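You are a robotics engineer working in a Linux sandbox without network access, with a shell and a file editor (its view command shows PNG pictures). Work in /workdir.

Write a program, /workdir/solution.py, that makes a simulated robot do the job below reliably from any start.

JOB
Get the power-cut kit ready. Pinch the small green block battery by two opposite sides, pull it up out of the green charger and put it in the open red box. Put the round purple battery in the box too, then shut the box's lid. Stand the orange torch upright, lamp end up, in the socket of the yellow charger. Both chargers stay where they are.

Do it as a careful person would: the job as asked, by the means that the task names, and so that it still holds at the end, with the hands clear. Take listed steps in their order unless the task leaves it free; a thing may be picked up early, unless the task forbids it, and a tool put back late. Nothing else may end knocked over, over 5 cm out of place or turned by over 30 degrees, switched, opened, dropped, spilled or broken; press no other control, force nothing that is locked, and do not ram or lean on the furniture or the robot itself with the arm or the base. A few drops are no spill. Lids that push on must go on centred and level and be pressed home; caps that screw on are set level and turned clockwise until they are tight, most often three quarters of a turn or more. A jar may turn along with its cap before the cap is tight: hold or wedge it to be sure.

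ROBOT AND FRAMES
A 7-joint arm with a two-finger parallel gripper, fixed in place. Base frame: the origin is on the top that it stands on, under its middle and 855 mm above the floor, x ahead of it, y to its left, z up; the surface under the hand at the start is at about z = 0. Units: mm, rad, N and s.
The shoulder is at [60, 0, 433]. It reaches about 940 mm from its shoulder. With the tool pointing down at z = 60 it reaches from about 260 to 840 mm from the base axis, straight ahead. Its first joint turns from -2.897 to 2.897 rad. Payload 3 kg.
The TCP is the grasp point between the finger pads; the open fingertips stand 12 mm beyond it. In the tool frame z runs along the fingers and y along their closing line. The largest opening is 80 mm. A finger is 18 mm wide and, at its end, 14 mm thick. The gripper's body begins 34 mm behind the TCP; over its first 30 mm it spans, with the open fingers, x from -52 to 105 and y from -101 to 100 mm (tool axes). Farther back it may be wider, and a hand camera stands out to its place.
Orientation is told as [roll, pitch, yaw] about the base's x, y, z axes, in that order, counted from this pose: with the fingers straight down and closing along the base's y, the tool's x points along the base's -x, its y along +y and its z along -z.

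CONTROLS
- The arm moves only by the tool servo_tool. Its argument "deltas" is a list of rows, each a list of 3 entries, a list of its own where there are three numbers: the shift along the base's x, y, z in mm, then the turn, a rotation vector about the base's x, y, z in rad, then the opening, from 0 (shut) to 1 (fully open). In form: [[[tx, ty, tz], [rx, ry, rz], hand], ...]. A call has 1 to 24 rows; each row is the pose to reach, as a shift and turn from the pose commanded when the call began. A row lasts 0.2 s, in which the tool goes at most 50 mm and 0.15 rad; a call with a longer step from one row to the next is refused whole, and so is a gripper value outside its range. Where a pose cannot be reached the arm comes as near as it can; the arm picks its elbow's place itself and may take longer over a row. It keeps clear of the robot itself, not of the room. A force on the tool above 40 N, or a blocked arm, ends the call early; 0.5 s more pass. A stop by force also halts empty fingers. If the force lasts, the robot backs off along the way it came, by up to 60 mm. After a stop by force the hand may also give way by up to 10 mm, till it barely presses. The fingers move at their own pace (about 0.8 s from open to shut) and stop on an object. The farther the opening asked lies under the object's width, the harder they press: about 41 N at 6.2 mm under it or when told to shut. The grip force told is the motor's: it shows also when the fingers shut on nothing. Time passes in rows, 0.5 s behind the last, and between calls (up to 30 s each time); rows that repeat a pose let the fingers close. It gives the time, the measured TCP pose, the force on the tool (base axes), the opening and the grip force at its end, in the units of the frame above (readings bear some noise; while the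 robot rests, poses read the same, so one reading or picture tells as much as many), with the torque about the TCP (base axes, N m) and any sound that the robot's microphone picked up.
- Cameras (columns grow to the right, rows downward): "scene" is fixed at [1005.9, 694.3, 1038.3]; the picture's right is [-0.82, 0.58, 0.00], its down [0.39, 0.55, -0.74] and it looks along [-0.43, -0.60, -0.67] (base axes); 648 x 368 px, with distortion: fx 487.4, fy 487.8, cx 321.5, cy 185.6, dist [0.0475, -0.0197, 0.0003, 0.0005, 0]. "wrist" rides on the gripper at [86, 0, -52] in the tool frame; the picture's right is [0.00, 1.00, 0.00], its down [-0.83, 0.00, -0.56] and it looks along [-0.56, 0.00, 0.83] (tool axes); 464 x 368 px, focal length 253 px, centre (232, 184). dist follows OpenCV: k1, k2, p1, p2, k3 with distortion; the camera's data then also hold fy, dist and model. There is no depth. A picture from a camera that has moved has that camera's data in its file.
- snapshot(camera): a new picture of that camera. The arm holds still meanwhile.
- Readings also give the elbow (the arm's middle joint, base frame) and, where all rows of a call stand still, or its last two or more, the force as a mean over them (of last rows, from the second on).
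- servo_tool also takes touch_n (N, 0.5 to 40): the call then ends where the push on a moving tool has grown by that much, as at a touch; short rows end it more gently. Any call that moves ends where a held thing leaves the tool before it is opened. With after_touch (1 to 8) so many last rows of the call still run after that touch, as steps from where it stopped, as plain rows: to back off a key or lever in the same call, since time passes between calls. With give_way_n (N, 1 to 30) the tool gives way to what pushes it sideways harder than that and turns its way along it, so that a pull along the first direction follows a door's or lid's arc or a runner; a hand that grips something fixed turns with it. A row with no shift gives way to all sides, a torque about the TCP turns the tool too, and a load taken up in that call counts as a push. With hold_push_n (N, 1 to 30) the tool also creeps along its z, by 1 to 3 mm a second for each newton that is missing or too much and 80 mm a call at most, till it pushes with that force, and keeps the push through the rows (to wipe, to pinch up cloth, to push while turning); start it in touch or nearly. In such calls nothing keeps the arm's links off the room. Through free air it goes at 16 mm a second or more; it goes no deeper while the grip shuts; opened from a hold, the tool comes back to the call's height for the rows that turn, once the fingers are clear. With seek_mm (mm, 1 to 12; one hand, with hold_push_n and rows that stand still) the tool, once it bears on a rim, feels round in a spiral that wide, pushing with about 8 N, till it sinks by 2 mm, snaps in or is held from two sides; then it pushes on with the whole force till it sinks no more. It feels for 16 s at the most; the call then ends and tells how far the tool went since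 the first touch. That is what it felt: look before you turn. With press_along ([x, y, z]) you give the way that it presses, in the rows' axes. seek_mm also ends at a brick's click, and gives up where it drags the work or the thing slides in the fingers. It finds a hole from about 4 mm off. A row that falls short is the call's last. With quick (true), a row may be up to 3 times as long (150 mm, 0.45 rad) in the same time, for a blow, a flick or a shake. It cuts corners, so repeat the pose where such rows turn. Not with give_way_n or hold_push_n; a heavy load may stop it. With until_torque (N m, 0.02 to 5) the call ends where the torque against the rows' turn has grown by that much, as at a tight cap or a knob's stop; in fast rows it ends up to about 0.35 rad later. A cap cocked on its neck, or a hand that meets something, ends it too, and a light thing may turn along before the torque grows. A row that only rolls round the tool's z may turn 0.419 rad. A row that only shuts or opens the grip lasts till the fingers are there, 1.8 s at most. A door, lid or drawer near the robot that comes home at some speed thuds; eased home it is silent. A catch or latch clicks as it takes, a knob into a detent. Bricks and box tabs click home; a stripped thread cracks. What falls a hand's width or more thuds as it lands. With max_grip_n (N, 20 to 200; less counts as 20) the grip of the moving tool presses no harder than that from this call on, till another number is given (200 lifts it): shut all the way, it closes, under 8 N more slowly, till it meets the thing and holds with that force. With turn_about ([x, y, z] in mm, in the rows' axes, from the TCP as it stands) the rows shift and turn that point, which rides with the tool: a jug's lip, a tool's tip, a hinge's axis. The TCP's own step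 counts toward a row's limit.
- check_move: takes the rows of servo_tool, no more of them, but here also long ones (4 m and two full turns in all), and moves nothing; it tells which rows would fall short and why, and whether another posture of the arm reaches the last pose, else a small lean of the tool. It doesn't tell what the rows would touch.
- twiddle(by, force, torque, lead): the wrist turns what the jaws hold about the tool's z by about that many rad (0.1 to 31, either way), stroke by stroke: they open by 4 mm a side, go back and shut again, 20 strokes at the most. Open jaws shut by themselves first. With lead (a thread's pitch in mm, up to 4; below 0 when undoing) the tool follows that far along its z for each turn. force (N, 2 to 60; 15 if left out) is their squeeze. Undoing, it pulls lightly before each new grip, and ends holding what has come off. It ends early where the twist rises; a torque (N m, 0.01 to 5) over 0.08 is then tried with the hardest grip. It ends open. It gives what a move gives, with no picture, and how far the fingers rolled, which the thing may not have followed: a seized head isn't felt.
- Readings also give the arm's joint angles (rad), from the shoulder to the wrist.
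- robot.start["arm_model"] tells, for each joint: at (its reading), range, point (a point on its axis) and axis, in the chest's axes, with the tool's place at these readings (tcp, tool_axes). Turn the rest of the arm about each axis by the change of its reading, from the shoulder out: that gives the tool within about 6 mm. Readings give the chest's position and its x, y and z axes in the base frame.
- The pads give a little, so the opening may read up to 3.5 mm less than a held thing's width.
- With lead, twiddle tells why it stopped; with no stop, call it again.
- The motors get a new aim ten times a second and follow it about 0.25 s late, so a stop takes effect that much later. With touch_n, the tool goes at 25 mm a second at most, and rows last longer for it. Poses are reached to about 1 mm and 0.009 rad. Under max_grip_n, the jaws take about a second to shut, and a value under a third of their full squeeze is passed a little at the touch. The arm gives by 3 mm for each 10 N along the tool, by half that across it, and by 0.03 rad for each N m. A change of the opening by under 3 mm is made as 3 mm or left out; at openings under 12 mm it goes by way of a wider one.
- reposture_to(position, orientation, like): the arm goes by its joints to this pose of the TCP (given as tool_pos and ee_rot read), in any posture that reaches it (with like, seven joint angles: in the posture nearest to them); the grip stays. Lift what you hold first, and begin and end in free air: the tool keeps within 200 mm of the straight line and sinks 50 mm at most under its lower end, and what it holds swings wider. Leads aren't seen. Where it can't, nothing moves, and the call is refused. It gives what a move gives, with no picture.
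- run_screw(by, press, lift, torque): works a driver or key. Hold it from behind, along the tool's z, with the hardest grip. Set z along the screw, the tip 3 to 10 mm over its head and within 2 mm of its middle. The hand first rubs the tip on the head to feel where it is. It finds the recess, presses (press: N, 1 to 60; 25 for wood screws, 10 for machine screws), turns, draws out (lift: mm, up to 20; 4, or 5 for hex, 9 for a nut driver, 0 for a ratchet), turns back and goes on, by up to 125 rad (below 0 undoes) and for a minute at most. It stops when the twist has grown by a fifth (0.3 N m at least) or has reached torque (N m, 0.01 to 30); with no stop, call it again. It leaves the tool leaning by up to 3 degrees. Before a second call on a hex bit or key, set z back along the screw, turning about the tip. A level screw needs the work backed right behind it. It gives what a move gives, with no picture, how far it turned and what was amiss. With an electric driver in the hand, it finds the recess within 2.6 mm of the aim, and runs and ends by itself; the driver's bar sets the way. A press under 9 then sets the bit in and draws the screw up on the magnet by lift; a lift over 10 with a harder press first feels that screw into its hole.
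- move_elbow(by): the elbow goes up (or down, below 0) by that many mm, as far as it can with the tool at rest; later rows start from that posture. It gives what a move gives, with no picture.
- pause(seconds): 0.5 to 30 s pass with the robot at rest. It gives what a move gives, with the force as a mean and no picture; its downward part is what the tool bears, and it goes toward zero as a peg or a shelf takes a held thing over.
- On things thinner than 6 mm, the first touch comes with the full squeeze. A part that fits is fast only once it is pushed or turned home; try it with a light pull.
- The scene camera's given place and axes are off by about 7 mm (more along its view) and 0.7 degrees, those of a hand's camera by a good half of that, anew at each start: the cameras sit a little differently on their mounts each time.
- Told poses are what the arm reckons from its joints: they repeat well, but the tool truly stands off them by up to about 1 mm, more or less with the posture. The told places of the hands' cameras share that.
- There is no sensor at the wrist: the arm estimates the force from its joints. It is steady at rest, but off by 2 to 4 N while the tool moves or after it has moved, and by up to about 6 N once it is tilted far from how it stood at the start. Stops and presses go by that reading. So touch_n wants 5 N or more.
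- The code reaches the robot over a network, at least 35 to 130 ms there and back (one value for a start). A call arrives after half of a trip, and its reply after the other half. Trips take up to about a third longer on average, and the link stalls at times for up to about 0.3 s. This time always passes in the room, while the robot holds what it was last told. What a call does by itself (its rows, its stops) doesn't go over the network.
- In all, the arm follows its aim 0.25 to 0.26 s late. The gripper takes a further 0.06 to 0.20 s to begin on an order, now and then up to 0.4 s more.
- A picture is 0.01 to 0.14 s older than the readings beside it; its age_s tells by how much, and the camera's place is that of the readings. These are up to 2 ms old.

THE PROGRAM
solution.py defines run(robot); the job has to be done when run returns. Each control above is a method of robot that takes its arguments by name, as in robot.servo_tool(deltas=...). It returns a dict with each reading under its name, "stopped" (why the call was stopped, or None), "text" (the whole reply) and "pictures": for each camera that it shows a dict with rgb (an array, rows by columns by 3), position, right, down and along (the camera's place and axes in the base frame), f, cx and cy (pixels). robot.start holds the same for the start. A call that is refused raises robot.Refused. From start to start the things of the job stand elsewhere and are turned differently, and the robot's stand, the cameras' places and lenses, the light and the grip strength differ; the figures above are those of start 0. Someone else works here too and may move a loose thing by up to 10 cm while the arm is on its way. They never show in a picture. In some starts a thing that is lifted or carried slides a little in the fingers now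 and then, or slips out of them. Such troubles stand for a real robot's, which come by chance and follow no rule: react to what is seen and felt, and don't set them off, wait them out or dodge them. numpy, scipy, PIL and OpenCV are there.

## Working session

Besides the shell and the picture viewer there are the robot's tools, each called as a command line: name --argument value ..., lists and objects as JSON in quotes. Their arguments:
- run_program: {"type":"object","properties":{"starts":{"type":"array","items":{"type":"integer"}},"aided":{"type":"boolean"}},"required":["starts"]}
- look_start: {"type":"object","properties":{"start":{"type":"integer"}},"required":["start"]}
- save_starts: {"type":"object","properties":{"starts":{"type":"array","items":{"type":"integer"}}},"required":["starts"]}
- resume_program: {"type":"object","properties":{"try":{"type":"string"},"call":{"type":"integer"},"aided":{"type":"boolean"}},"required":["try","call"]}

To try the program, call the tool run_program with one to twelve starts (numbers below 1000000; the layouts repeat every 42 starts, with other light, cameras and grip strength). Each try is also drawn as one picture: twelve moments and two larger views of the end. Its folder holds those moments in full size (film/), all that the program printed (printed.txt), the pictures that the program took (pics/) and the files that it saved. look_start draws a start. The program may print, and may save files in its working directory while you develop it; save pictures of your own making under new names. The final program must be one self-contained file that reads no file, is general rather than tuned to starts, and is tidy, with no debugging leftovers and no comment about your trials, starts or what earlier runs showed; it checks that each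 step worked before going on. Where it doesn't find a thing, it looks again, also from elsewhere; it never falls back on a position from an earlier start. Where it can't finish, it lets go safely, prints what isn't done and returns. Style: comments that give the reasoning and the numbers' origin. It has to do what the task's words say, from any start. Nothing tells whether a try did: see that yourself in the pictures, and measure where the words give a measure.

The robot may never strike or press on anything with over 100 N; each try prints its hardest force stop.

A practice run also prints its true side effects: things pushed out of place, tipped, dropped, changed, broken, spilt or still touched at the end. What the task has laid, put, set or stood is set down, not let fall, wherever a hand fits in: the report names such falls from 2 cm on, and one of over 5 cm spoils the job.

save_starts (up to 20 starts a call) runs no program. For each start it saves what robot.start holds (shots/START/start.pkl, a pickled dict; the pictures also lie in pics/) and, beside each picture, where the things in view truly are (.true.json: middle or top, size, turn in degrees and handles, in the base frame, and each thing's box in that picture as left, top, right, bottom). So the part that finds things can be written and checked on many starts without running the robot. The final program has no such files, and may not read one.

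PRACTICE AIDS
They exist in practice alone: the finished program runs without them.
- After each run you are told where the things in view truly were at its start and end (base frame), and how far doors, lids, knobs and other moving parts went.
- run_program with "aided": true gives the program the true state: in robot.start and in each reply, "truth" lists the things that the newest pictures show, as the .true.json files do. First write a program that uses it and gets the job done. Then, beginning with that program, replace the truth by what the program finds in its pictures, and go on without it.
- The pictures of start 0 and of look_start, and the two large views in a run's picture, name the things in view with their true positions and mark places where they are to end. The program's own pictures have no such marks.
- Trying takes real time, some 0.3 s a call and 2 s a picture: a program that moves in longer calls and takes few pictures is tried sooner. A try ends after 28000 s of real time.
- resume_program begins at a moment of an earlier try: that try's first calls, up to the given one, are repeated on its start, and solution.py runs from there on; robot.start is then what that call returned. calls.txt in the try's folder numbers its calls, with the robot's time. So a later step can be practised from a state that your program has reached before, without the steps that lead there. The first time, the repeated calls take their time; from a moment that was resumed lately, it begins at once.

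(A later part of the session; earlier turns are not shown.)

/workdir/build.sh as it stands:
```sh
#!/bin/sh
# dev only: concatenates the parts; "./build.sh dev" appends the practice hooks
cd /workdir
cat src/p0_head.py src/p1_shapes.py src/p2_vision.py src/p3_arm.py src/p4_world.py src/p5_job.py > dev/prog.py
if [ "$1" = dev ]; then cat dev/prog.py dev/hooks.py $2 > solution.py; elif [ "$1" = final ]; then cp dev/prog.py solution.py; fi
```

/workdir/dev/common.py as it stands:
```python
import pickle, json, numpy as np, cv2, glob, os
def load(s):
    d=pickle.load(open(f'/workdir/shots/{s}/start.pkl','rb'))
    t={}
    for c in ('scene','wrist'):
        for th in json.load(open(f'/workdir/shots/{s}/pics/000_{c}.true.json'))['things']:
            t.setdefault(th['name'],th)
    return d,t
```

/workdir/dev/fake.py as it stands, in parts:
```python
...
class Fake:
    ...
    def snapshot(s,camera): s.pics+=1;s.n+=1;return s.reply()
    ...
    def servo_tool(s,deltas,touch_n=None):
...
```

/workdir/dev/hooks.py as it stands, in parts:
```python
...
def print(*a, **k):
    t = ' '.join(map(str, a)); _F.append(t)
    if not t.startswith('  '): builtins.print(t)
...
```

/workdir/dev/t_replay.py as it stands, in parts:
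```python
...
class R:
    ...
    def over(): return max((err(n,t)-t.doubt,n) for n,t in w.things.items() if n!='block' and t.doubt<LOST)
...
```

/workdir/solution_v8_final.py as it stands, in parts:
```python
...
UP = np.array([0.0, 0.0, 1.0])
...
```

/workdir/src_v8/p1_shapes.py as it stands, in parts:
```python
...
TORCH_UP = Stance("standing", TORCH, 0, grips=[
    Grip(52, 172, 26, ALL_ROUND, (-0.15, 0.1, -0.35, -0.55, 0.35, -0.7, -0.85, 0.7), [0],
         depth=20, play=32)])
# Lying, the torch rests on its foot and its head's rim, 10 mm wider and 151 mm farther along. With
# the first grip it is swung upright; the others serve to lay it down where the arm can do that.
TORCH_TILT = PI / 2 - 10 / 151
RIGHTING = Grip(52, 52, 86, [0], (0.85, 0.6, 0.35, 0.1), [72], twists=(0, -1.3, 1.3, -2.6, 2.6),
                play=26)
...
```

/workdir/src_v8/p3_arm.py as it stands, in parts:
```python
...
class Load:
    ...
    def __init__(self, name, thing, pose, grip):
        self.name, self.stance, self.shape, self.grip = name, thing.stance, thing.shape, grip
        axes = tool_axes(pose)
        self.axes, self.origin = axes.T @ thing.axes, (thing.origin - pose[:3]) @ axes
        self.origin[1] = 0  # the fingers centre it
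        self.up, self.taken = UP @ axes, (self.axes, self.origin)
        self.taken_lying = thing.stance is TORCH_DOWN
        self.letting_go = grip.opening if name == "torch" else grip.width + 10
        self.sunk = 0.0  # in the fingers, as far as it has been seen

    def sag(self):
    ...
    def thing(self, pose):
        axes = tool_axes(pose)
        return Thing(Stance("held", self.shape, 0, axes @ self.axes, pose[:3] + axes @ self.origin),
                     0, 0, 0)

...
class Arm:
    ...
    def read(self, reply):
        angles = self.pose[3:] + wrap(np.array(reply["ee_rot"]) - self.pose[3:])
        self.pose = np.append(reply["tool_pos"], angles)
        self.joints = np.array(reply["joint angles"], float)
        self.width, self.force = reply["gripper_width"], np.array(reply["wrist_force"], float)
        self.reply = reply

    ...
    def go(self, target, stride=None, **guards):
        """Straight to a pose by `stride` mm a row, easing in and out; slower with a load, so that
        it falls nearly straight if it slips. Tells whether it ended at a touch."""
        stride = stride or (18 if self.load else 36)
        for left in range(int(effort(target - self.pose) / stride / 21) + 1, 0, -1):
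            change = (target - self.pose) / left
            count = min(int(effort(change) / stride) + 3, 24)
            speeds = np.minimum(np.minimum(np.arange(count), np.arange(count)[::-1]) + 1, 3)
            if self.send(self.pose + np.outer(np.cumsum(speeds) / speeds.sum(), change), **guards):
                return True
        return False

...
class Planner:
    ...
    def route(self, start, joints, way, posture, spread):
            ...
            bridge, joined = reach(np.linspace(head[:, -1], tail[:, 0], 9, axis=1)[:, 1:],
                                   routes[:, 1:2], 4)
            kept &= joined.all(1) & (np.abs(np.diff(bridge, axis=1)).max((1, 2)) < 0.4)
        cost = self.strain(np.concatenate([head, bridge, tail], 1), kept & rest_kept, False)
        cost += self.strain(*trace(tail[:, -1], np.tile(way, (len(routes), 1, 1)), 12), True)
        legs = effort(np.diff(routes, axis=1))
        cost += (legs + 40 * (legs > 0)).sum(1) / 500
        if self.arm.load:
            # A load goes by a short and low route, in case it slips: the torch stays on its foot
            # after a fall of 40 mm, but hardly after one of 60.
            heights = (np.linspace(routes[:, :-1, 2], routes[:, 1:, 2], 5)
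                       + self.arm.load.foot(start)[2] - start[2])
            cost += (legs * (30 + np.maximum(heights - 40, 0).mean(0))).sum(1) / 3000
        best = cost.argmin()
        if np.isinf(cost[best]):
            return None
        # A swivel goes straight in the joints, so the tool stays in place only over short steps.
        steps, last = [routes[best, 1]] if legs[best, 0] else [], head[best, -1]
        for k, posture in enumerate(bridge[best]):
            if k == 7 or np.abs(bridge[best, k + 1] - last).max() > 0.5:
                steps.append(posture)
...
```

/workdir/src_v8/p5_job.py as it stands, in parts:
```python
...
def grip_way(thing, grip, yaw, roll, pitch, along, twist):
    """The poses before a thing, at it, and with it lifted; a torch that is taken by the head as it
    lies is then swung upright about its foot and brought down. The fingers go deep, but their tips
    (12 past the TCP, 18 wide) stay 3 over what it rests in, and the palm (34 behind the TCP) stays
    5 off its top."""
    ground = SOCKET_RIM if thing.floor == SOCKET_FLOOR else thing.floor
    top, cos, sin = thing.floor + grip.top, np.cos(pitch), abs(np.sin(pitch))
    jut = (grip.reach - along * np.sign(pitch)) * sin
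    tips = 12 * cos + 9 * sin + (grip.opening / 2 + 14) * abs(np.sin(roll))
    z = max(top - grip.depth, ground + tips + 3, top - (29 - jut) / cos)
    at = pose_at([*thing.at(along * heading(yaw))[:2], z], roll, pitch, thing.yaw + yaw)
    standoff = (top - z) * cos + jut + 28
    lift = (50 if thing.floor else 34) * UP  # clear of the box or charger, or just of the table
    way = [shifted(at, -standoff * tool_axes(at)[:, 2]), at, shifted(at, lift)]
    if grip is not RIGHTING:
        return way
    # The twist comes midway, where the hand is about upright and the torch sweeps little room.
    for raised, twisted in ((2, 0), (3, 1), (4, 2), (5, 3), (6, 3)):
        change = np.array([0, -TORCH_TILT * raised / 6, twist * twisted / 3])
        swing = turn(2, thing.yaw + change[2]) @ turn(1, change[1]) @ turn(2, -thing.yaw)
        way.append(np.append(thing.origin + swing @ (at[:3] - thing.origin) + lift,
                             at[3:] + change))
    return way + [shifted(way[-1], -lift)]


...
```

```bash
cd /workdir; cat > dev/carry.py <<'EOF'
# dev only: from a moment at which the torch has just been lifted, carry it toward the yellow charger
import numpy as np
DZ, STRIDE = @DZ@, @STRIDE@
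def truth(r, n): return next((t for t in r.get('truth', []) if t['name'] == n), None)
def run(robot):
    r = robot.start; p = np.array(r['tool_pos'], float)
    s = robot.snapshot(camera='scene')
    y = truth(s, 'torch charger cradle') or truth(r, 'torch charger cradle')
    goal = np.array([*(y['top'][:2] if y else @GOAL@), p[2] + DZ])
    d = goal - p; d[2] = 0; goal -= 62 * d / np.linalg.norm(d)
    def go(target, stride):
        nonlocal r, p
        for left in range(int(np.linalg.norm(target - p) / stride / 21) + 1, 0, -1):
            ch = (target - p) / left; n = min(int(np.linalg.norm(ch) / stride) + 3, 24)
            sp = np.minimum(np.minimum(np.arange(n), np.arange(n)[::-1]) + 1, 3)
            r = robot.servo_tool(deltas=[[(f * ch).tolist(), [0, 0, 0], 0] for f in np.cumsum(sp) / sp.sum()])
            p = np.array(r['tool_pos'], float)
            print(round(r['clock'], 1), p.round(), r['gripper_width'], (r['stopped'] or '')[:50])
            if r['stopped'] or r['gripper_width'] < 40: return True
    (DZ and go(p + [0, 0, DZ], 10)) or go(goal, STRIDE)
    for k in range(2):
        t = truth(robot.snapshot(camera='wrist'), 'orange torch'); print('torch', t and (t['centre'], t.get('tilt')))
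        robot.pause(seconds=1.5)
EOF
cat > dev/carry.sh <<'EOF'
#!/bin/bash
sed -e "s/@DZ@/$1/; s/@STRIDE@/$2/; s/@GOAL@/$3/" /workdir/dev/carry.py > /workdir/solution.py
EOF
chmod +x dev/carry.sh; dev/carry.sh 12 10 "(790,-220)"; for r in 018_start0:121 018_start21:105 019_start455:140; do grep -B6 "\[${r#*:}\] t" runs/${r%:*}/trace.txt | grep -E "\] (t|wrist)" | cut -c1-70; sed -n "$((${r#*:}-3)),${r#*:}p" runs/${r%:*}/calls.txt; done
```

```text
   [116] t182 [702  78 152] [-0.01 -0.15  1.05] q[-0.1  0.7  0.2  1.9 
   [117] t184 [702  78 152] [-0.01 -0.15  1.05] q[-0.1  0.7  0.2  1.9 
   [118] t186 [702  79 186] [-0.01 -0.15  1.05] q[-0.1  0.6  0.2  1.9 
        load sunk -0.9 axis [ 0.004 -0.008  1.   ] centre [703.4  79.3
   [120] wrist: 
   [121] t190 [720  27 189] [-0.   -0.15  0.62] q[-0.1  0.6  0.1  1.9 
118 186.0 s servo_tool
119 186.0 s snapshot
120 186.2 s snapshot
121 189.6 s servo_tool
   [100] t160 [736  68 152] [ 0.   -0.15  1.05] q[ 0.3  0.8 -0.2  1.7 
   [101] t162 [736  68 152] [ 0.   -0.15  1.05] q[ 0.3  0.8 -0.2  1.7 
   [102] t164 [736  69 186] [ 0.   -0.15  1.05] q[ 0.3  0.7 -0.2  1.7 
        load sunk 0.8 axis [-0.    -0.007  1.   ] centre [737.   69.7 
   [104] wrist: 
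   [105] t168 [ 769 -107  186] [-0.   -0.14  0.26] q[ 0.2  0.8 -0.4  1
102 163.9 s servo_tool
103 163.9 s snapshot
104 164.1 s snapshot
105 168.4 s servo_tool
   [135] t217 [  6 614 152] [-0.   -0.16 -3.14] q[ 1.5  0.6  0.1  2.  
   [136] t219 [  6 614 152] [-0.   -0.16 -3.14] q[ 1.5  0.6  0.1  2.  
   [137] t221 [  6 614 186] [-0.   -0.16 -3.14] q[ 1.5  0.6  0.1  2.  
        load sunk 0.8 axis [0.006 0.001 1.   ] centre [  5.7 612.9 119
   [139] wrist: 
   [140] t225 [ 67 665 187] [-0.   -0.15  2.37] q[ 1.6  0.6 -0.   1.8 
137 220.6 s servo_tool
138 220.7 s snapshot
139 220.8 s snapshot
140 225.0 s servo_tool
```

resume_program --try "024_start1017" --call 106 --aided true

```text
start 1017: the program ran to its end; ended at 190 s after 8 calls; force stops 0; side effects: none; picture: runs/025_start1017/film.png
truly, at the start (base frame, mm): charged spare battery middle [550.0, -220.0, 38.0], turned -180.0 degrees; lunch box middle [434.0, 41.0, 22.0], turned 13.0 degrees; torch battery middle [634.0, -141.0, 16.0], turned 42.0 degrees; second lunch box lid middle [409.0, 150.0, 110.0], turned to 105.0 degrees (shut 0.0, open 105.0); orange torch middle [597.0, 1.0, 86.0], turned -82.0 degrees; torch charger cradle top [790.0, -220.0, 13.0], turned -180.0 degrees; spares cabinet bulbs drawer middle [520.0, -293.0, 375.0], slid to 0.0 (shut 0.0, open 120.0); spares cabinet plugs drawer middle [520.0, -293.0, 443.0], slid to 0.0 (shut 0.0, open 120.0); spares cabinet glides drawer middle [520.0, -293.0, 511.0], slid to 0.0 (shut 0.0, open 120.0); torch charger middle [790.0, -203.0, 17.0], turned -180.0 degrees; spares cabinet tape drawer middle [407.0, -293.0, 375.0], slid to 0.0 (shut 0.0, open 120.0); spares cabinet hooks drawer middle [407.0, -293.0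, 443.0], slid to 0.0 (shut 0.0, open 120.0); battery charger middle [550.0, -203.0, 17.0], turned -180.0 degrees; torch charger plug middle [710.0, -388.0, 125.0], turned -180.0 degrees; spares cabinet knobs drawer middle [407.0, -293.0, 511.0], slid to -0.0 (shut 0.0, open 120.0); torch charger cord middle [737.0, -335.0, 22.0]
truly, at the end (base frame, mm): lunch box middle [434.0, 41.0, 22.0], turned 13.0 degrees; second lunch box lid middle [435.0, 38.0, 67.0], turned to -0.0 degrees (shut 0.0, open 105.0); orange torch middle [681.0, -91.0, 86.0], turned -76.0 degrees; torch charger cradle top [790.0, -220.0, 13.0], turned -180.0 degrees; torch charger middle [790.0, -203.0, 17.0], turned -180.0 degrees; battery charger middle [550.0, -203.0, 17.0], turned -180.0 degrees; torch charger plug middle [710.0, -388.0, 125.0], turned -180.0 degrees; torch charger cord middle [737.0, -335.0, 22.0]; battery charger cord middle [498.0, -332.0, 22.0]; battery charger plug middle [470.0, -388.0, 125.0], turned -180.0 degrees; spares cabinet glides drawer middle [520.0, -293.0, 511.0], slid to 0.0 (shut 0.0, open 120.0)
truly, parts that move: second lunch box lid turns from 0 (shut) to 105 (open) degrees: 105 at the start, -0 to 105 on the way, -0 at the end; spares cabinet bulbs drawer slides from 0 (shut) to 120 (open) mm: 0 at the start, 0 to 0 on the way, 0 at the end; spares cabinet plugs drawer slides from 0 (shut) to 120 (open) mm: 0 at the start, 0 to 0 on the way, 0 at the end; spares cabinet glides drawer slides from 0 (shut) to 120 (open) mm: 0 at the start, 0 to 0 on the way, 0 at the end; spares cabinet tape drawer slides from 0 (shut) to 120 (open) mm: 0 at the start, 0 to 0 on the way, 0 at the end; spares cabinet hooks drawer slides from 0 (shut) to 120 (open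) mm: 0 at the start, 0 to 0 on the way, 0 at the end; spares cabinet knobs drawer slides from 0 (shut) to 120 (open) mm: -0 at the start, -0 to -0 on the way, -0 at the end; spares cabinet washers drawer slides from 0 (shut) to 120 (open) mm: 0 at the start, 0 to 0 on the way, 0 at the end
180.8 [598.   1. 197.] 51.7 
184.2 [674. -87. 198.] 51.7 
185.6 [ 695. -110.  198.] 3.8 stopped in row 5: the held thing left the tool; th
torch ([681.0, -91.0, 86.0], 0)
torch ([681.0, -91.0, 86.0], 0)
```

```bash
cd /workdir; head -4 solution.py; python - <<'EOF'
import pickle
for r in ('018_start0','018_start21','019_start455'):
    L=pickle.load(open(f'/workdir/runs/{r}/log.pkl','rb'))
    for e in L:
        t=[t for t in e[1].get('truth',[]) or [] if t['name']=='torch charger cradle']
        if t: print(r,t[0]['top']); break
EOF
```

```text
# dev only: from a moment at which the torch has just been lifted, carry it toward the yellow charger
import numpy as np
DZ, STRIDE = 12, 10
def truth(r, n): return next((t for t in r.get('truth', []) if t['name'] == n), None)
018_start0 [790.0, -220.0, 13.0]
018_start21 [790.0, -220.0, 13.0]
019_start455 [220.0, 790.0, 13.0]
```

resume_program --try "018_start0" --call 120 --aided true

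```text
start 0: the program ran to its end; ended at 194 s after 7 calls; force stops 0; side effects: none; picture: runs/026_start0/film.png
truly, at the start (base frame, mm): charged spare battery middle [550.0, -220.0, 38.0], turned 180.0 degrees; lunch box middle [468.0, 2.0, 22.0], turned 55.0 degrees; torch battery middle [698.0, -68.0, 16.0], turned -61.0 degrees; second lunch box lid middle [377.0, 67.0, 110.0], turned to 105.0 degrees (shut 0.0, open 105.0); orange torch middle [678.0, -161.0, 86.0], turned -91.0 degrees; torch charger cradle top [790.0, -220.0, 13.0], turned 180.0 degrees; spares cabinet bulbs drawer middle [519.0, -293.0, 375.0], slid to 0.0 (shut 0.0, open 120.0); spares cabinet plugs drawer middle [519.0, -293.0, 443.0], slid to 0.0 (shut 0.0, open 120.0); spares cabinet glides drawer middle [519.0, -293.0, 511.0], slid to 0.0 (shut 0.0, open 120.0); spares cabinet pen cells drawer middle [519.0, -293.0, 579.0], slid to 0.0 (shut 0.0, open 120.0); spares cabinet washers drawer middle [293.0, -293.0, 375.0], slid to 0.0 (shut 0.0, open 120.0); spares cabinet found keys drawer middle [293.0, -293.0, 443.0], slid to 0.0 (shut 0.0, open 120.0); spares cabinet torch cells drawer middle [406.0, -293.0, 579.0], slid to 0.0 (shut 0.0, open 120.0); spares cabinet valve caps drawer middle [293.0, -293.0, 511.0], slid to 0.0 (shut 0.0, open 120.0); spares cabinet flat cells drawer middle [293.0, -293.0, 579.0], slid to 0.0 (shut 0.0, open 120.0); battery charger middle [550.0, -203.0, 17.0], turned 180.0 degrees
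truly, at the end (base frame, mm): lunch box middle [468.0, 2.0, 22.0], turned 55.0 degrees; second lunch box lid middle [470.0, 0.0, 67.0], turned to -0.0 degrees (shut 0.0, open 105.0); orange torch middle [716.0, 33.0, 86.0], turned -124.0 degrees; torch charger cradle top [790.0, -220.0, 13.0], turned 180.0 degrees; torch charger middle [790.0, -203.0, 17.0], turned 180.0 degrees; torch charger cord middle [737.0, -335.0, 22.0]; torch charger plug middle [710.0, -388.0, 125.0], turned 180.0 degrees; spares cabinet bulbs drawer middle [519.0, -293.0, 375.0], slid to 0.0 (shut 0.0, open 120.0); spares cabinet plugs drawer middle [519.0, -293.0, 443.0], slid to 0.0 (shut 0.0, open 120.0)
truly, parts that move: second lunch box lid turns from 0 (shut) to 105 (open) degrees: 105 at the start, -0 to 105 on the way, -0 at the end; spares cabinet bulbs drawer slides from 0 (shut) to 120 (open) mm: 0 at the start, 0 to 0 on the way, 0 at the end; spares cabinet plugs drawer slides from 0 (shut) to 120 (open) mm: 0 at the start, 0 to 0 on the way, 0 at the end; spares cabinet glides drawer slides from 0 (shut) to 120 (open) mm: 0 at the start, 0 to 0 on the way, 0 at the end; spares cabinet pen cells drawer slides from 0 (shut) to 120 (open) mm: 0 at the start, 0 to 0 on the way, 0 at the end; spares cabinet washers drawer slides from 0 (shut) to 120 (open) mm: 0 at the start, 0 to 0 on the way, 0 at the end; spares cabinet found keys drawer slides from 0 (shut) to 120 (open) mm: 0 at the start, 0 to 0 on the way, 0 at the end; spares cabinet torch cells drawer slides from 0 (shut) to 120 (open) mm: 0 at the start, 0 to 0 on the way, 0 at the end
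187.7 [702.  79. 197.] 52.0 
189.9 [723.   8. 199.] 5.0 stopped in row 9: the held thing left the tool; th
torch ([717.0, 31.0, 86.0], 1)
torch ([716.0, 33.0, 86.0], 0)
```

resume_program --try "018_start21" --call 104 --aided true

```text
start 21: the program ran to its end; ended at 176 s after 8 calls; force stops 0; side effects: torch is still touched; picture: runs/027_start21/film.png
truly, at the start (base frame, mm): charged spare battery middle [550.0, -220.0, 38.0], turned 180.0 degrees; lunch box middle [459.0, -7.0, 22.0], turned 81.0 degrees; torch battery middle [772.0, -39.0, 16.0], turned 145.0 degrees; second lunch box lid middle [348.0, 10.0, 110.0], turned to 105.0 degrees (shut 0.0, open 105.0); orange torch middle [736.0, 70.0, 86.0], turned -96.0 degrees; torch charger cradle top [790.0, -220.0, 13.0], turned 180.0 degrees
truly, at the end (base frame, mm): lunch box middle [460.0, -7.0, 22.0], turned 81.0 degrees; second lunch box lid middle [462.0, -7.0, 67.0], turned to -0.0 degrees (shut 0.0, open 105.0); orange torch middle [779.0, -158.0, 132.0], turned -96.0 degrees; torch charger cradle top [790.0, -220.0, 13.0], turned 180.0 degrees; torch charger middle [790.0, -203.0, 17.0], turned 180.0 degrees; torch charger cord middle [737.0, -335.0, 22.0]; battery charger middle [550.0, -203.0, 17.0], turned -180.0 degrees; spares cabinet bulbs drawer middle [519.0, -293.0, 375.0], slid to 0.0 (shut 0.0, open 120.0); battery charger cord middle [498.0, -332.0, 22.0]; spares cabinet plugs drawer middle [519.0, -293.0, 443.0], slid to 0.0 (shut 0.0, open 120.0); spares cabinet glides drawer middle [519.0, -293.0, 511.0], slid to 0.0 (shut 0.0, open 120.0); spares cabinet tape drawer middle [406.0, -293.0, 375.0], slid to 0.0 (shut 0.0, open 120.0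)
truly, parts that move: second lunch box lid turns from 0 (shut) to 105 (open) degrees: 105 at the start, -0 to 105 on the way, -0 at the end; spares cabinet bulbs drawer slides from 0 (shut) to 120 (open) mm: 0 at the start, 0 to 0 on the way, 0 at the end; spares cabinet tape drawer slides from 0 (shut) to 120 (open) mm: 0 at the start, 0 to 0 on the way, 0 at the end; spares cabinet plugs drawer slides from 0 (shut) to 120 (open) mm: 0 at the start, 0 to 0 on the way, 0 at the end; spares cabinet hooks drawer slides from 0 (shut) to 120 (open) mm: 0 at the start, 0 to 0 on the way, 0 at the end; spares cabinet glides drawer slides from 0 (shut) to 120 (open) mm: 0 at the start, 0 to 0 on the way, 0 at the end; spares cabinet washers drawer slides from 0 (shut) to 120 (open) mm: 0 at the start, 0 to 0 on the way, 0 at the end; spares cabinet found keys drawer slides from 0 (shut) to 120 (open) mm: 0 at the start, 0 to 0 on the way, 0 at the end
165.4 [736.  68. 197.] 51.8 
168.8 [757. -45. 198.] 51.8 
172.1 [ 779. -159.  198.] 51.8 
torch ([780.0, -158.0, 132.0], 1)
torch ([779.0, -158.0, 132.0], 1)
```

```bash
cd /workdir; dev/carry.sh 12 10 "(220,790)"; head -4 solution.py; grep -n "GOAL\|790" solution.py
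```

```text
# dev only: from a moment at which the torch has just been lifted, carry it toward the yellow charger
import numpy as np
DZ, STRIDE = 12, 10
def truth(r, n): return next((t for t in r.get('truth', []) if t['name'] == n), None)
9:    goal = np.array([*(y['top'][:2] if y else (220,790)), p[2] + DZ])
```

resume_program --try "019_start455" --call 139 --aided true

```text
start 455: the program ran to its end; ended at 232 s after 8 calls; force stops 0; side effects: none; picture: runs/028_start455/film.png
truly, at the start (base frame, mm): charged spare battery middle [220.0, 550.0, 38.0], turned -90.0 degrees; lunch box middle [50.0, 404.0, 22.0], turned 176.0 degrees; torch battery middle [141.0, 687.0, 16.0], turned -102.0 degrees; second lunch box lid middle [42.0, 292.0, 110.0], turned to 105.0 degrees (shut 0.0, open 105.0); orange torch middle [7.0, 615.0, 86.0], turned -112.0 degrees; torch charger cradle top [220.0, 790.0, 13.0], turned -90.0 degrees; spares cabinet bulbs drawer middle [293.0, 519.0, 375.0], slid to 0.0 (shut 0.0, open 120.0); spares cabinet tape drawer middle [293.0, 407.0, 375.0], slid to 0.0 (shut 0.0, open 120.0); spares cabinet plugs drawer middle [293.0, 519.0, 443.0], slid to 0.0 (shut 0.0, open 120.0); spares cabinet hooks drawer middle [293.0, 407.0, 443.0], slid to 0.0 (shut 0.0, open 120.0); spares cabinet washers drawer middle [293.0, 293.0, 375.0], slid to 0.0 (shut 0.0, open 120.0); spares cabinet found keys drawer middle [293.0, 293.0, 443.0], slid to 0.0 (shut 0.0, open 120.0); battery charger middle [203.0, 550.0, 17.0], turned -90.0 degrees; battery charger plug middle [388.0, 470.0, 125.0], turned -90.0 degrees
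truly, at the end (base frame, mm): lunch box middle [50.0, 405.0, 22.0], turned 176.0 degrees; second lunch box lid middle [50.0, 408.0, 67.0], turned to -0.0 degrees (shut 0.0, open 105.0); orange torch middle [93.0, 684.0, 86.0], turned -114.0 degrees; torch charger cradle top [220.0, 790.0, 13.0], turned -90.0 degrees; torch charger middle [203.0, 790.0, 17.0], turned -90.0 degrees; battery charger middle [203.0, 549.0, 17.0], turned -91.0 degrees; torch charger plug middle [388.0, 710.0, 125.0], turned -90.0 degrees; torch charger cord middle [335.0, 737.0, 22.0]; spares cabinet bulbs drawer middle [293.0, 519.0, 375.0], slid to 0.0 (shut 0.0, open 120.0); spares cabinet plugs drawer middle [293.0, 519.0, 443.0], slid to 0.0 (shut 0.0, open 120.0); battery charger cord middle [332.0, 498.0, 22.0]; spares cabinet tape drawer middle [293.0, 407.0, 375.0], slid to 0.0 (shut 0.0, open 120.0); spares cabinet hooks drawer middle [293.0, 407.0, 443.0], slid to 0.0 (shut 0.0, open 120.0)
truly, parts that move: second lunch box lid turns from 0 (shut) to 105 (open) degrees: 105 at the start, -0 to 105 on the way, -0 at the end; spares cabinet bulbs drawer slides from 0 (shut) to 120 (open) mm: 0 at the start, 0 to 0 on the way, 0 at the end; spares cabinet tape drawer slides from 0 (shut) to 120 (open) mm: 0 at the start, 0 to 0 on the way, 0 at the end; spares cabinet plugs drawer slides from 0 (shut) to 120 (open) mm: 0 at the start, 0 to 0 on the way, 0 at the end; spares cabinet hooks drawer slides from 0 (shut) to 120 (open) mm: 0 at the start, 0 to 0 on the way, 0 at the end; spares cabinet washers drawer slides from 0 (shut) to 120 (open) mm: 0 at the start, 0 to 0 on the way, 0 at the end; spares cabinet found keys drawer slides from 0 (shut) to 120 (open) mm: 0 at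 the start, 0 to 0 on the way, 0 at the end; iron heat dial turns from 0 (shut) to 270 (open) degrees: 0 at the start, 0 to 0 on the way, 0 at the end
222.2 [  5. 614. 198.] 51.8 
225.3 [ 89. 682. 198.] 51.8 
227.6 [100. 696. 205.] 0.0 stopped in row 4: the held thing left the tool; th
torch ([93.0, 684.0, 86.0], 0)
torch ([93.0, 684.0, 86.0], 0)
```

```bash
cd /workdir; cp solution_v8_final.py solution.py; python - <<'EOF'
import pickle,glob,numpy as np
for r in sorted(glob.glob('/workdir/runs/01[789]_*/log.pkl'))[:22]:
    L=pickle.load(open(r,'rb'))
    for n,e in enumerate(L):
        if e[0]=='servo' and e[2].get('touch_n') in (8,16,28,38) and e[1]['gripper_width']<3 and 80<e[1]['tool_pos'][2]<100 and 'deltas' in e[2] and (len(e[2]['deltas'])>5 or e[2]['touch_n']>8):
            x=e[1]; print(r.split('/')[-2],n,e[2]['touch_n'],len(e[2]['deltas']),round(e[2]['deltas'][-1][0][2],1),'z',x['tool_pos'][2],'Fz',x['wrist_force'][2],x.get('heard'),(x['stopped'] or '')[:110])
EOF
```

```text
017_start27 81 8 20 -35.6 z 92.0 Fz 2.9 None stopped in row 17: the force on the tool changed by as much as was asked; the commanded pose now lies on the r
017_start27 82 16 9 -12.8 z 87.0 Fz 1.8 click stopped in row 8: the force on the tool changed by as much as was asked; the commanded pose now lies on the ro
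017_start30 93 8 20 -35.2 z 91.8 Fz 1.7 None stopped in row 17: the force on the tool changed by as much as was asked; the commanded pose now lies on the r
017_start30 94 16 9 -12.6 z 87.0 Fz 0.3 click stopped in row 6: the force on the tool changed by as much as was asked; the commanded pose now lies on the ro
017_start31 92 8 20 -34.6 z 90.0 Fz 0.0 click stopped in row 18: the force on the tool changed by as much as was asked; the commanded pose now lies on the r
017_start33 117 8 20 -35.7 z 90.8 Fz 0.1 click stopped in row 17: the force on the tool changed by as much as was asked; the commanded pose now lies on the r
017_start34 83 8 20 -34.8 z 92.0 Fz 4.5 None stopped in row 17: the force on the tool changed by as much as was asked; the commanded pose now lies on the r
017_start34 84 16 9 -12.8 z 86.7 Fz 2.4 click stopped in row 6: the force on the tool changed by as much as was asked; the commanded pose now lies on the ro
017_start36 84 8 20 -35.9 z 91.2 Fz 3.3 None stopped in row 17: the force on the tool changed by as much as was asked; the commanded pose now lies on the r
017_start36 85 16 9 -12.0 z 86.7 Fz 0.5 click stopped in row 6: the force on the tool passed its limit at 40 N (the readings are from after the stop); the c
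017_start38 106 8 20 -35.2 z 90.3 Fz -1.7 click stopped in row 17: the force on the tool changed by as much as was asked; the commanded pose now lies on the r
017_start39 108 8 20 -35.4 z 90.4 Fz 0.1 click stopped in row 17: the force on the tool changed by as much as was asked; the commanded pose now lies on the r
017_start40 82 8 20 -35.8 z 91.7 Fz 2.9 None stopped in row 16: the force on the tool changed by as much as was asked; the commanded pose now lies on the r
017_start40 83 16 9 -12.5 z 86.9 Fz -0.8 click stopped in row 6: the force on the tool passed its limit at 40 N (the readings are from after the stop); the c
017_start41 82 8 20 -35.9 z 91.6 Fz 4.4 None stopped in row 17: the force on the tool changed by as much as was asked; the commanded pose now lies on the r
017_start41 83 16 9 -12.4 z 86.5 Fz 2.0 click stopped in row 6: the force on the tool changed by as much as was asked; the commanded pose now lies on the ro
018_start0 105 8 20 -35.1 z 90.6 Fz 1.4 click stopped in row 17: the force on the tool changed by as much as was asked; the commanded pose now lies on the r
018_start10 137 8 20 -35.5 z 92.0 Fz 3.8 None stopped in row 17: the force on the tool changed by as much as was asked; the commanded pose now lies on the r
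018_start10 138 16 9 -12.8 z 86.8 Fz 0.5 click stopped in row 6: the force on the tool passed its limit at 40 N (the readings are from after the stop); the c
018_start21 88 8 20 -35.2 z 92.5 Fz 2.6 None stopped in row 16: the force on the tool changed by as much as was asked; the commanded pose now lies on the r
018_start21 89 16 9 -13.3 z 86.9 Fz -1.0 click stopped in row 7: the force on the tool changed by as much as was asked; the commanded pose now lies on the ro
018_start28 83 8 20 -35.0 z 91.9 Fz 2.8 None stopped in row 16: the force on the tool changed by as much as was asked; the commanded pose now lies on the r
018_start28 84 16 9 -12.7 z 86.6 Fz 0.8 click stopped in row 6: the force on the tool passed its limit at 40 N (the readings are from after the stop); the c
018_start37 108 8 20 -35.5 z 86.8 Fz 0.3 click stopped in row 18: the force on the tool changed by as much as was asked; the commanded pose now lies on the r
018_start40 85 8 20 -35.1 z 92.0 Fz 3.7 None stopped in row 16: the force on the tool changed by as much as was asked; the commanded pose now lies on the r
018_start40 86 16 9 -12.8 z 87.1 Fz 0.3 click stopped in row 6: the force on the tool passed its limit at 40 N (the readings are from after the stop); the c
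018_start7 124 8 20 -34.5 z 91.9 Fz 3.5 None stopped in row 17: the force on the tool changed by as much as was asked; the commanded pose now lies on the r
018_start7 125 16 9 -12.7 z 86.8 Fz 0.7 click stopped in row 6: the force on the tool passed its limit at 40 N (the readings are from after the stop); the c
019_start422 90 8 20 -34.9 z 92.0 Fz 3.4 None stopped in row 16: the force on the tool changed by as much as was asked; the commanded pose now lies on the r
019_start422 91 16 9 -12.8 z 86.9 Fz 1.2 click stopped in row 7: the force on the tool changed by as much as was asked; the commanded pose now lies on the ro
019_start425 102 8 20 -34.7 z 92.3 Fz 1.7 None stopped in row 16: the force on the tool changed by as much as was asked; the commanded pose now lies on the r
019_start425 103 16 9 -13.1 z 91.9 Fz 5.8 None stopped in row 6: the force on the tool changed by as much as was asked; the commanded pose now lies on the ro
019_start425 104 28 11 -16.3 z 86.9 Fz 2.0 click stopped in row 6: the force on the tool passed its limit at 40 N (the readings are from after the stop); the c
```

```bash
cd /workdir; python - <<'EOF'
import re
def sub(path, old, new):
    s=open(path).read(); assert s.count(old)==1,(path,old); open(path,'w').write(s.replace(old,new))
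sub('src/p5_job.py','''    lift = (50 if thing.floor else 34) * UP  # clear of the box or charger, or just of the table
''','''    # Clear of the box or charger, or just of the table; a standing torch has a height of its own.
    lift = (50 if thing.floor else TORCH_LIFT if thing.stance is TORCH_UP else 34) * UP
''')
sub('src/p3_arm.py','''        stride = stride or (18 if self.load else 36)
''','''        stride = stride or (self.load.stride if self.load else 36)
''')
sub('src/p3_arm.py','''        self.sunk = 0.0  # in the fingers, as far as it has been seen
''','''        # The torch, 17 in radius and its weight 100 up, topples if it lands at about 170 mm/s
        # sideways. 10 mm a row are 50 mm/s, which is a tenth of that energy.
        self.stride = 10 if name == "torch" else 18
        self.sunk = 0.0  # in the fingers, as far as it has been seen
''')
sub('src/p3_arm.py','''            # A load goes by a short and low route, in case it slips: the torch stays on its foot
            # after a fall of 40 mm, but hardly after one of 60.
''','''            # A load goes by a short and low route, so that it does not fall far if it slips.
''')
sub('src/p3_arm.py','np.maximum(heights - 40, 0)','np.maximum(heights - TORCH_LIFT, 0)')
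sub('src/p1_shapes.py','''         depth=20, play=32)])
''','''         depth=20, play=32)])
# Should it slide those 32 mm and out, it has to land well under the fingertips, or the moving hand
# would tip it over. So its foot is carried 14 mm higher than that.
TORCH_LIFT = 46
''')
EOF
diff -r src_v8 src; sed -n 165,172p src/p1_shapes.py; grep -n "class Grip" -A22 src/p1_shapes.py; cat build.sh; cat dev/fall.sh
```

```text
diff -r src_v8/p1_shapes.py src/p1_shapes.py
182a183,185
> # Should it slide those 32 mm and out, it has to land well under the fingertips, or the moving hand
> # would tip it over. So its foot is carried 14 mm higher than that.
> TORCH_LIFT = 46
diff -r src_v8/p3_arm.py src/p3_arm.py
164a165,167
>         # The torch, 17 in radius and its weight 100 up, topples if it lands at about 170 mm/s
>         # sideways. 10 mm a row are 50 mm/s, which is a tenth of that energy.
>         self.stride = 10 if name == "torch" else 18
294c297
<         stride = stride or (18 if self.load else 36)
---
>         stride = stride or (self.load.stride if self.load else 36)
422,423c425
<             # A load goes by a short and low route, in case it slips: the torch stays on its foot
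<             # after a fall of 40 mm, but hardly after one of 60.
---
>             # A load goes by a short and low route, so that it does not fall far if it slips.
426c428
<             cost += (legs * (30 + np.maximum(heights - 40, 0).mean(0))).sum(1) / 3000
---
>             cost += (legs * (30 + np.maximum(heights - TORCH_LIFT, 0).mean(0))).sum(1) / 3000
diff -r src_v8/p5_job.py src/p5_job.py
21c21,22
<     lift = (50 if thing.floor else 34) * UP  # clear of the box or charger, or just of the table
---
>     # Clear of the box or charger, or just of the table; a standing torch has a height of its own.
>     lift = (50 if thing.floor else TORCH_LIFT if thing.stance is TORCH_UP else 34) * UP
# What is known in the base frame: the table's top, and the robot's stand, pole and column. The
# robot itself refuses postures that come within about 20 mm of the pole.
STAND = [Solid("table", (-1500, -1500, -100), (1500, 1500, 0), margin=4),
         Solid("stand", (-200, -160, 0), (150, 160, 100)),
         Solid("stand", (-165, 135, 0), (-165, 135, 1500), 28, margin=22),
         Solid("stand", (60, 0, 0), (60, 0, 300), 100, margin=0)]

ALL_ROUND = np.arange(24) * PI / 12
65:class Grip:
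66-    """A pinch across `width`. The hand may be turned by any of `yaws` from the thing's yaw, lean by
67-    any of `pitches` and `rolls`, and be set off by any of `alongs` across the closing line, all
68-    best first; with `flip` it may also stand in these places turned half round. A thing that is
69-    swung upright may be turned about the vertical by any of `twists` meanwhile.
70-
71-    The thing's top is at `top`, and stands out by `reach` toward the side that the hand leans to.
72-    The pads' middle may go `depth` under the top, and still holds if the thing sinks by `play`."""
73-
74-    def __init__(self, width, top, reach, yaws, pitches=(0.3, 0.5, 0, -0.3, 0.7, -0.45, 0.85),
75-                 alongs=(0, -6, 6), rolls=(0,), twists=(0,), flip=False, cost=0.0, depth=None,
76-                 play=0):
77-        self.width, self.top, self.reach = width, top, reach
78-        self.depth, self.play = depth or top / 2, play
79-        # 9 mm to spare at each side; the torch is easily tipped and gets all there is.
80-        self.opening = min(width + (18 if width < 50 else 28), FULL_OPENING)
81-        self.options, self.costs = [], []
82-        for yaw, roll, pitch, along, twist in itertools.product(yaws, rolls, pitches, alongs,
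83-                                                                twists):
84-            for sign in (1, -1)[:1 + flip]:
85-                self.options.append((yaw + PI * (sign < 0), *sign * np.array([roll, pitch, along]),
86-                                     twist))
87-                self.costs.append(cost + 0.4 * pitches.index(pitch) + 2 * (along != alongs[0])
#!/bin/sh
# dev only: concatenates the parts; "./build.sh dev" appends the practice hooks
cd /workdir
cat src/p0_head.py src/p1_shapes.py src/p2_vision.py src/p3_arm.py src/p4_world.py src/p5_job.py > dev/prog.py
if [ "$1" = dev ]; then cat dev/prog.py dev/hooks.py $2 > solution.py; elif [ "$1" = final ]; then cp dev/prog.py solution.py; fi
export OMP_NUM_THREADS=1 OPENBLAS_NUM_THREADS=1
(python ${1:-fake.py} $(seq 0 20) > f1.txt 2>&1 &  python ${1:-fake.py} $(seq 21 41) > f2.txt 2>&1; wait); cat f1.txt f2.txt | cut -c1-${W:-170}
```

```bash
cd /workdir; ./build.sh; cd dev; time (W=150 timeout 570 sh fall.sh | grep -v "^ " | tail -70)
```

```text
real	9m30.013s
user	8m50.985s
sys	0m9.209s
```

```bash
cd /workdir/dev; nproc; pgrep -af fake; wc -l f1.txt f2.txt; cut -c1-130 f1.txt f2.txt | tail -50
```

```text
2
  21 f1.txt
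  16 f2.txt
  37 total
0 OK  161s 123c 48p sw6 dev10 cpu20 [276. 178.]   
1 OK  158s 117c 48p sw2 dev7 cpu24 [485. 150.]   
2 OK  169s 118c 48p sw4 dev5 cpu24 [382. 149.]   
3 OK  155s 113c 48p sw2 dev5 cpu23 [275. 149.]   
4 OK  198s 129c 48p sw5 dev7 cpu23 [340. 120.]   
5 OK  195s 124c 48p sw1 dev7 cpu32 [361. 149.]   
6 OK  169s 121c 48p sw1 dev2 cpu21 [287. 134.]   
7 OK  168s 118c 48p sw3 dev7 cpu24 [321. 213.]   
8 OK  208s 137c 52p sw4 dev147 cpu35 [403. 266.]  ['draw[-0. -1.]'] NOWAY
9 OK  166s 119c 48p sw2 dev1 cpu34 [420. 150.]   
10 OK  173s 122c 48p sw1 dev1 cpu22 [225. 134.]   
11 OK  162s 114c 48p sw1 dev4 cpu24 [381. 273.]   
12 OK  181s 125c 50p sw3 dev14 cpu43 [326. 149.]   
13 OK  179s 126c 50p sw1 dev1 cpu25 [434. 150.]   
14 OK  171s 118c 48p sw1 dev3 cpu29 [436. 150.]   
15 OK  175s 124c 50p sw1 dev14 cpu23 [452. 150.]   
16 OK  173s 127c 50p sw2 dev8 cpu22 [423. 276.] [('unreached', 95)]  
17 OK  170s 114c 48p sw1 dev1 cpu26 [359. 149.]   
18 OK  179s 122c 48p sw4 dev11 cpu36 [370. 135.]   
19 OK  153s 111c 48p sw1 dev1 cpu20 [288. 149.]   
20 OK  182s 127c 48p sw7 dev17 cpu24 [297. 149.]   
21 OK  161s 116c 50p sw0 dev0 cpu24 [422. 150.]   
22 OK  178s 121c 46p sw1 dev2 cpu29 [325. 217.]   
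23 OK  179s 121c 50p sw2 dev7 cpu24 [428. 280.]   
24 OK  173s 124c 48p sw3 dev9 cpu22 [318. 210.]   
25 OK  152s 111c 48p sw0 dev0 cpu20 [273. 149.]   
26 OK  202s 143c 56p sw6 dev13 cpu27 [701. 275.]  ['aside:torch'] NOWAY
27 OK  144s 111c 48p sw2 dev0 cpu21 [324. 215.]   
28 OK  176s 123c 50p sw0 dev0 cpu47 [446. 298.]   
29 OK  213s 143c 56p sw2 dev3 cpu32 [520. 184.]  ['aside:torch'] NOWAY
30 OK  187s 128c 48p sw4 dev15 cpu46 [488. 150.]   
31 OK  204s 131c 48p sw7 dev11 cpu70 [300. 134.]   
32 OK  204s 131c 50p sw6 dev241 cpu53 [415. 135.]   
33 OK  206s 143c 56p sw4 dev16 cpu47 [719. 149.]  ['aside:torch'] NOWAY
34 OK  161s 114c 48p sw1 dev3 cpu26 [407. 263.]   
35 OK  188s 131c 50p sw8 dev10 cpu24 [403. 135.]   
36 OK  174s 122c 50p sw3 dev12 cpu29 [453. 307.]   
```

```bash
cd /workdir/dev; export OMP_NUM_THREADS=1 OPENBLAS_NUM_THREADS=1; grep -n "unreached" -B8 -A3 fake.py | cut -c1-170; (python fake.py 37 38 39 40 41 | cut -c1-130 &  python fake.py 16 v > /tmp/16.txt 2>&1; wait); wc -l /tmp/16.txt; sed -n '1,3p' /tmp/16.txt | cut -c1-150; grep -nE "\[?\b(9[2-9]|100)\b" /tmp/16.txt | cut -c1-150 | head
```

```text
78-            if touch_n and b.stance.name=='down' and abs(lp[0])<60 and abs(lp[1])<69 and lp[2]<87: new[2]=87;stop=True;k['heard']='click';s.shut=True
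79-            if not s.held and abs(s.w-50)<1 and 25<lp[2]<40 and abs(lp[0])<130 and abs(lp[1])<90 and (np.abs(local(s.pose[:3],b.x,b.y,b.yaw)[:2])<(lim:=np.array([92,56
80-                d=turn(2,b.yaw)@np.r_[np.sign(lp[:2])*np.maximum(np.abs(lp[:2])-lim,0),0]
81-                for n in('box','block','cell'):
82-                    o=s.T.get(n)
83-                    if o and (n=='box' or o.floor==4.5): s.T[n]=Thing(o.stance,*(o.place+d)[:2],o.yaw,o.floor,0)
84-                s.drag=getattr(s,'drag',0)+d
85-            q,ok=trace(s.q,np.array([[s.pose,new]]),30);s.q=q[0,-1];s.pose=new;s.t+=.2
86:            if not ok.all(): s.hits.add(('unreached',s.n))
87-            s.check()
88-            if stop: k['stopped']='the force on the tool changed by as much as was asked';break
89-            ev=s.on_row()
37 OK  191s 137c 56p sw1 dev2 cpu33 [722. 348.]  ['aside:torch'] NOWAY
38 OK  216s 136c 48p sw11 dev85 cpu69 [460. 150.] [('unreached', 51)]  
39 OK  220s 149c 56p sw5 dev18 cpu31 [731. 149.]  ['aside:torch'] NOWAY
40 OK  161s 112c 48p sw1 dev1 cpu22 [361. 134.]   
41 OK  161s 115c 48p sw2 dev7 cpu25 [491. 150.]   
79 /tmp/16.txt
   1 [558. 283. 299.] [0.   0.31 0.  ] [ 0.5  0.4 -0.   1.9  0.2  1.2  0.4] 80.0 {}
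   2 [664. -82. 225.] [0.   0.59 0.  ] [ 0.1  0.8 -0.2  1.3  0.1  1.6 -0.2] 80.0 {}
   3 [ 642. -119.  216.] [0.   0.59 0.  ] [ 0.   0.8 -0.3  1.5  0.1  1.5 -0.2] 80.0 {}
13:   25 [654. -92. 258.] [0.   0.75 0.92] [ 0.3  0.7 -0.3  1.6 -0.4  1.4 -0.8] 80.0 {}
15:   27 [514. -94. 319.] [0.   0.59 0.52] [ 0.3  0.2 -0.4  2.1 -0.3  1.3 -0.5] 80.0 {}
56:   94 [473.  -8. 317.] [ 0.    0.25 -1.57] [ 2.   0.4 -2.1  2.6  0.8  0.9  0.9] 0.0 {}
57:   95 [470.  -2. 117.] [ 0.    0.   -2.09] [ 0.9  0.6 -0.7  2.5  1.2  0.4  1.3] 0.0 {}
58:   96 [470.  -2.  87.] [ 0.    0.   -2.09] [ 0.8  0.6 -0.6  2.5  1.3  0.4  1.2] 0.0 {'heard': 'click', 'stopped': 'the force on the tool changed by
59:   97 [470.  -2. 117.] [ 0.    0.   -2.09] [ 0.9  0.6 -0.7  2.5  1.2  0.4  1.3] 0.0 {}
60:   98 [ 785. -160.  151.] [ 0.    0.25 -2.09] [ 0.2  1.1 -0.7  1.3  1.   1.   1.3] 0.0 {}
62:   102 [781.  92. 228.] [ 0.   -0.15 -1.57] [ 0.7  1.  -0.8  1.4  0.6  1.1  1.4] 80.0 {}
63:   103 [781.  92. 203.] [ 0.   -0.15 -1.57] [ 0.7  1.  -0.8  1.4  0.6  1.   1.4] 80.0 {}
64:   106 [781.  92. 203.] [ 0.   -0.15 -1.57] [ 0.7  1.  -0.8  1.4  0.6  1.   1.4] 80.0 {}
```

```bash
cd /workdir; ./build.sh final; cp -r src src_v9; cp solution.py solution_v9_final.py; md5sum solution.py; python -m py_compile solution.py; awk 'length>100' solution.py | wc -l; diff solution_v8_final.py solution.py | grep -c '^[<>]'
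```

```text
873a365d5e32ca70f42b7a702209a636  solution.py
0
16
```

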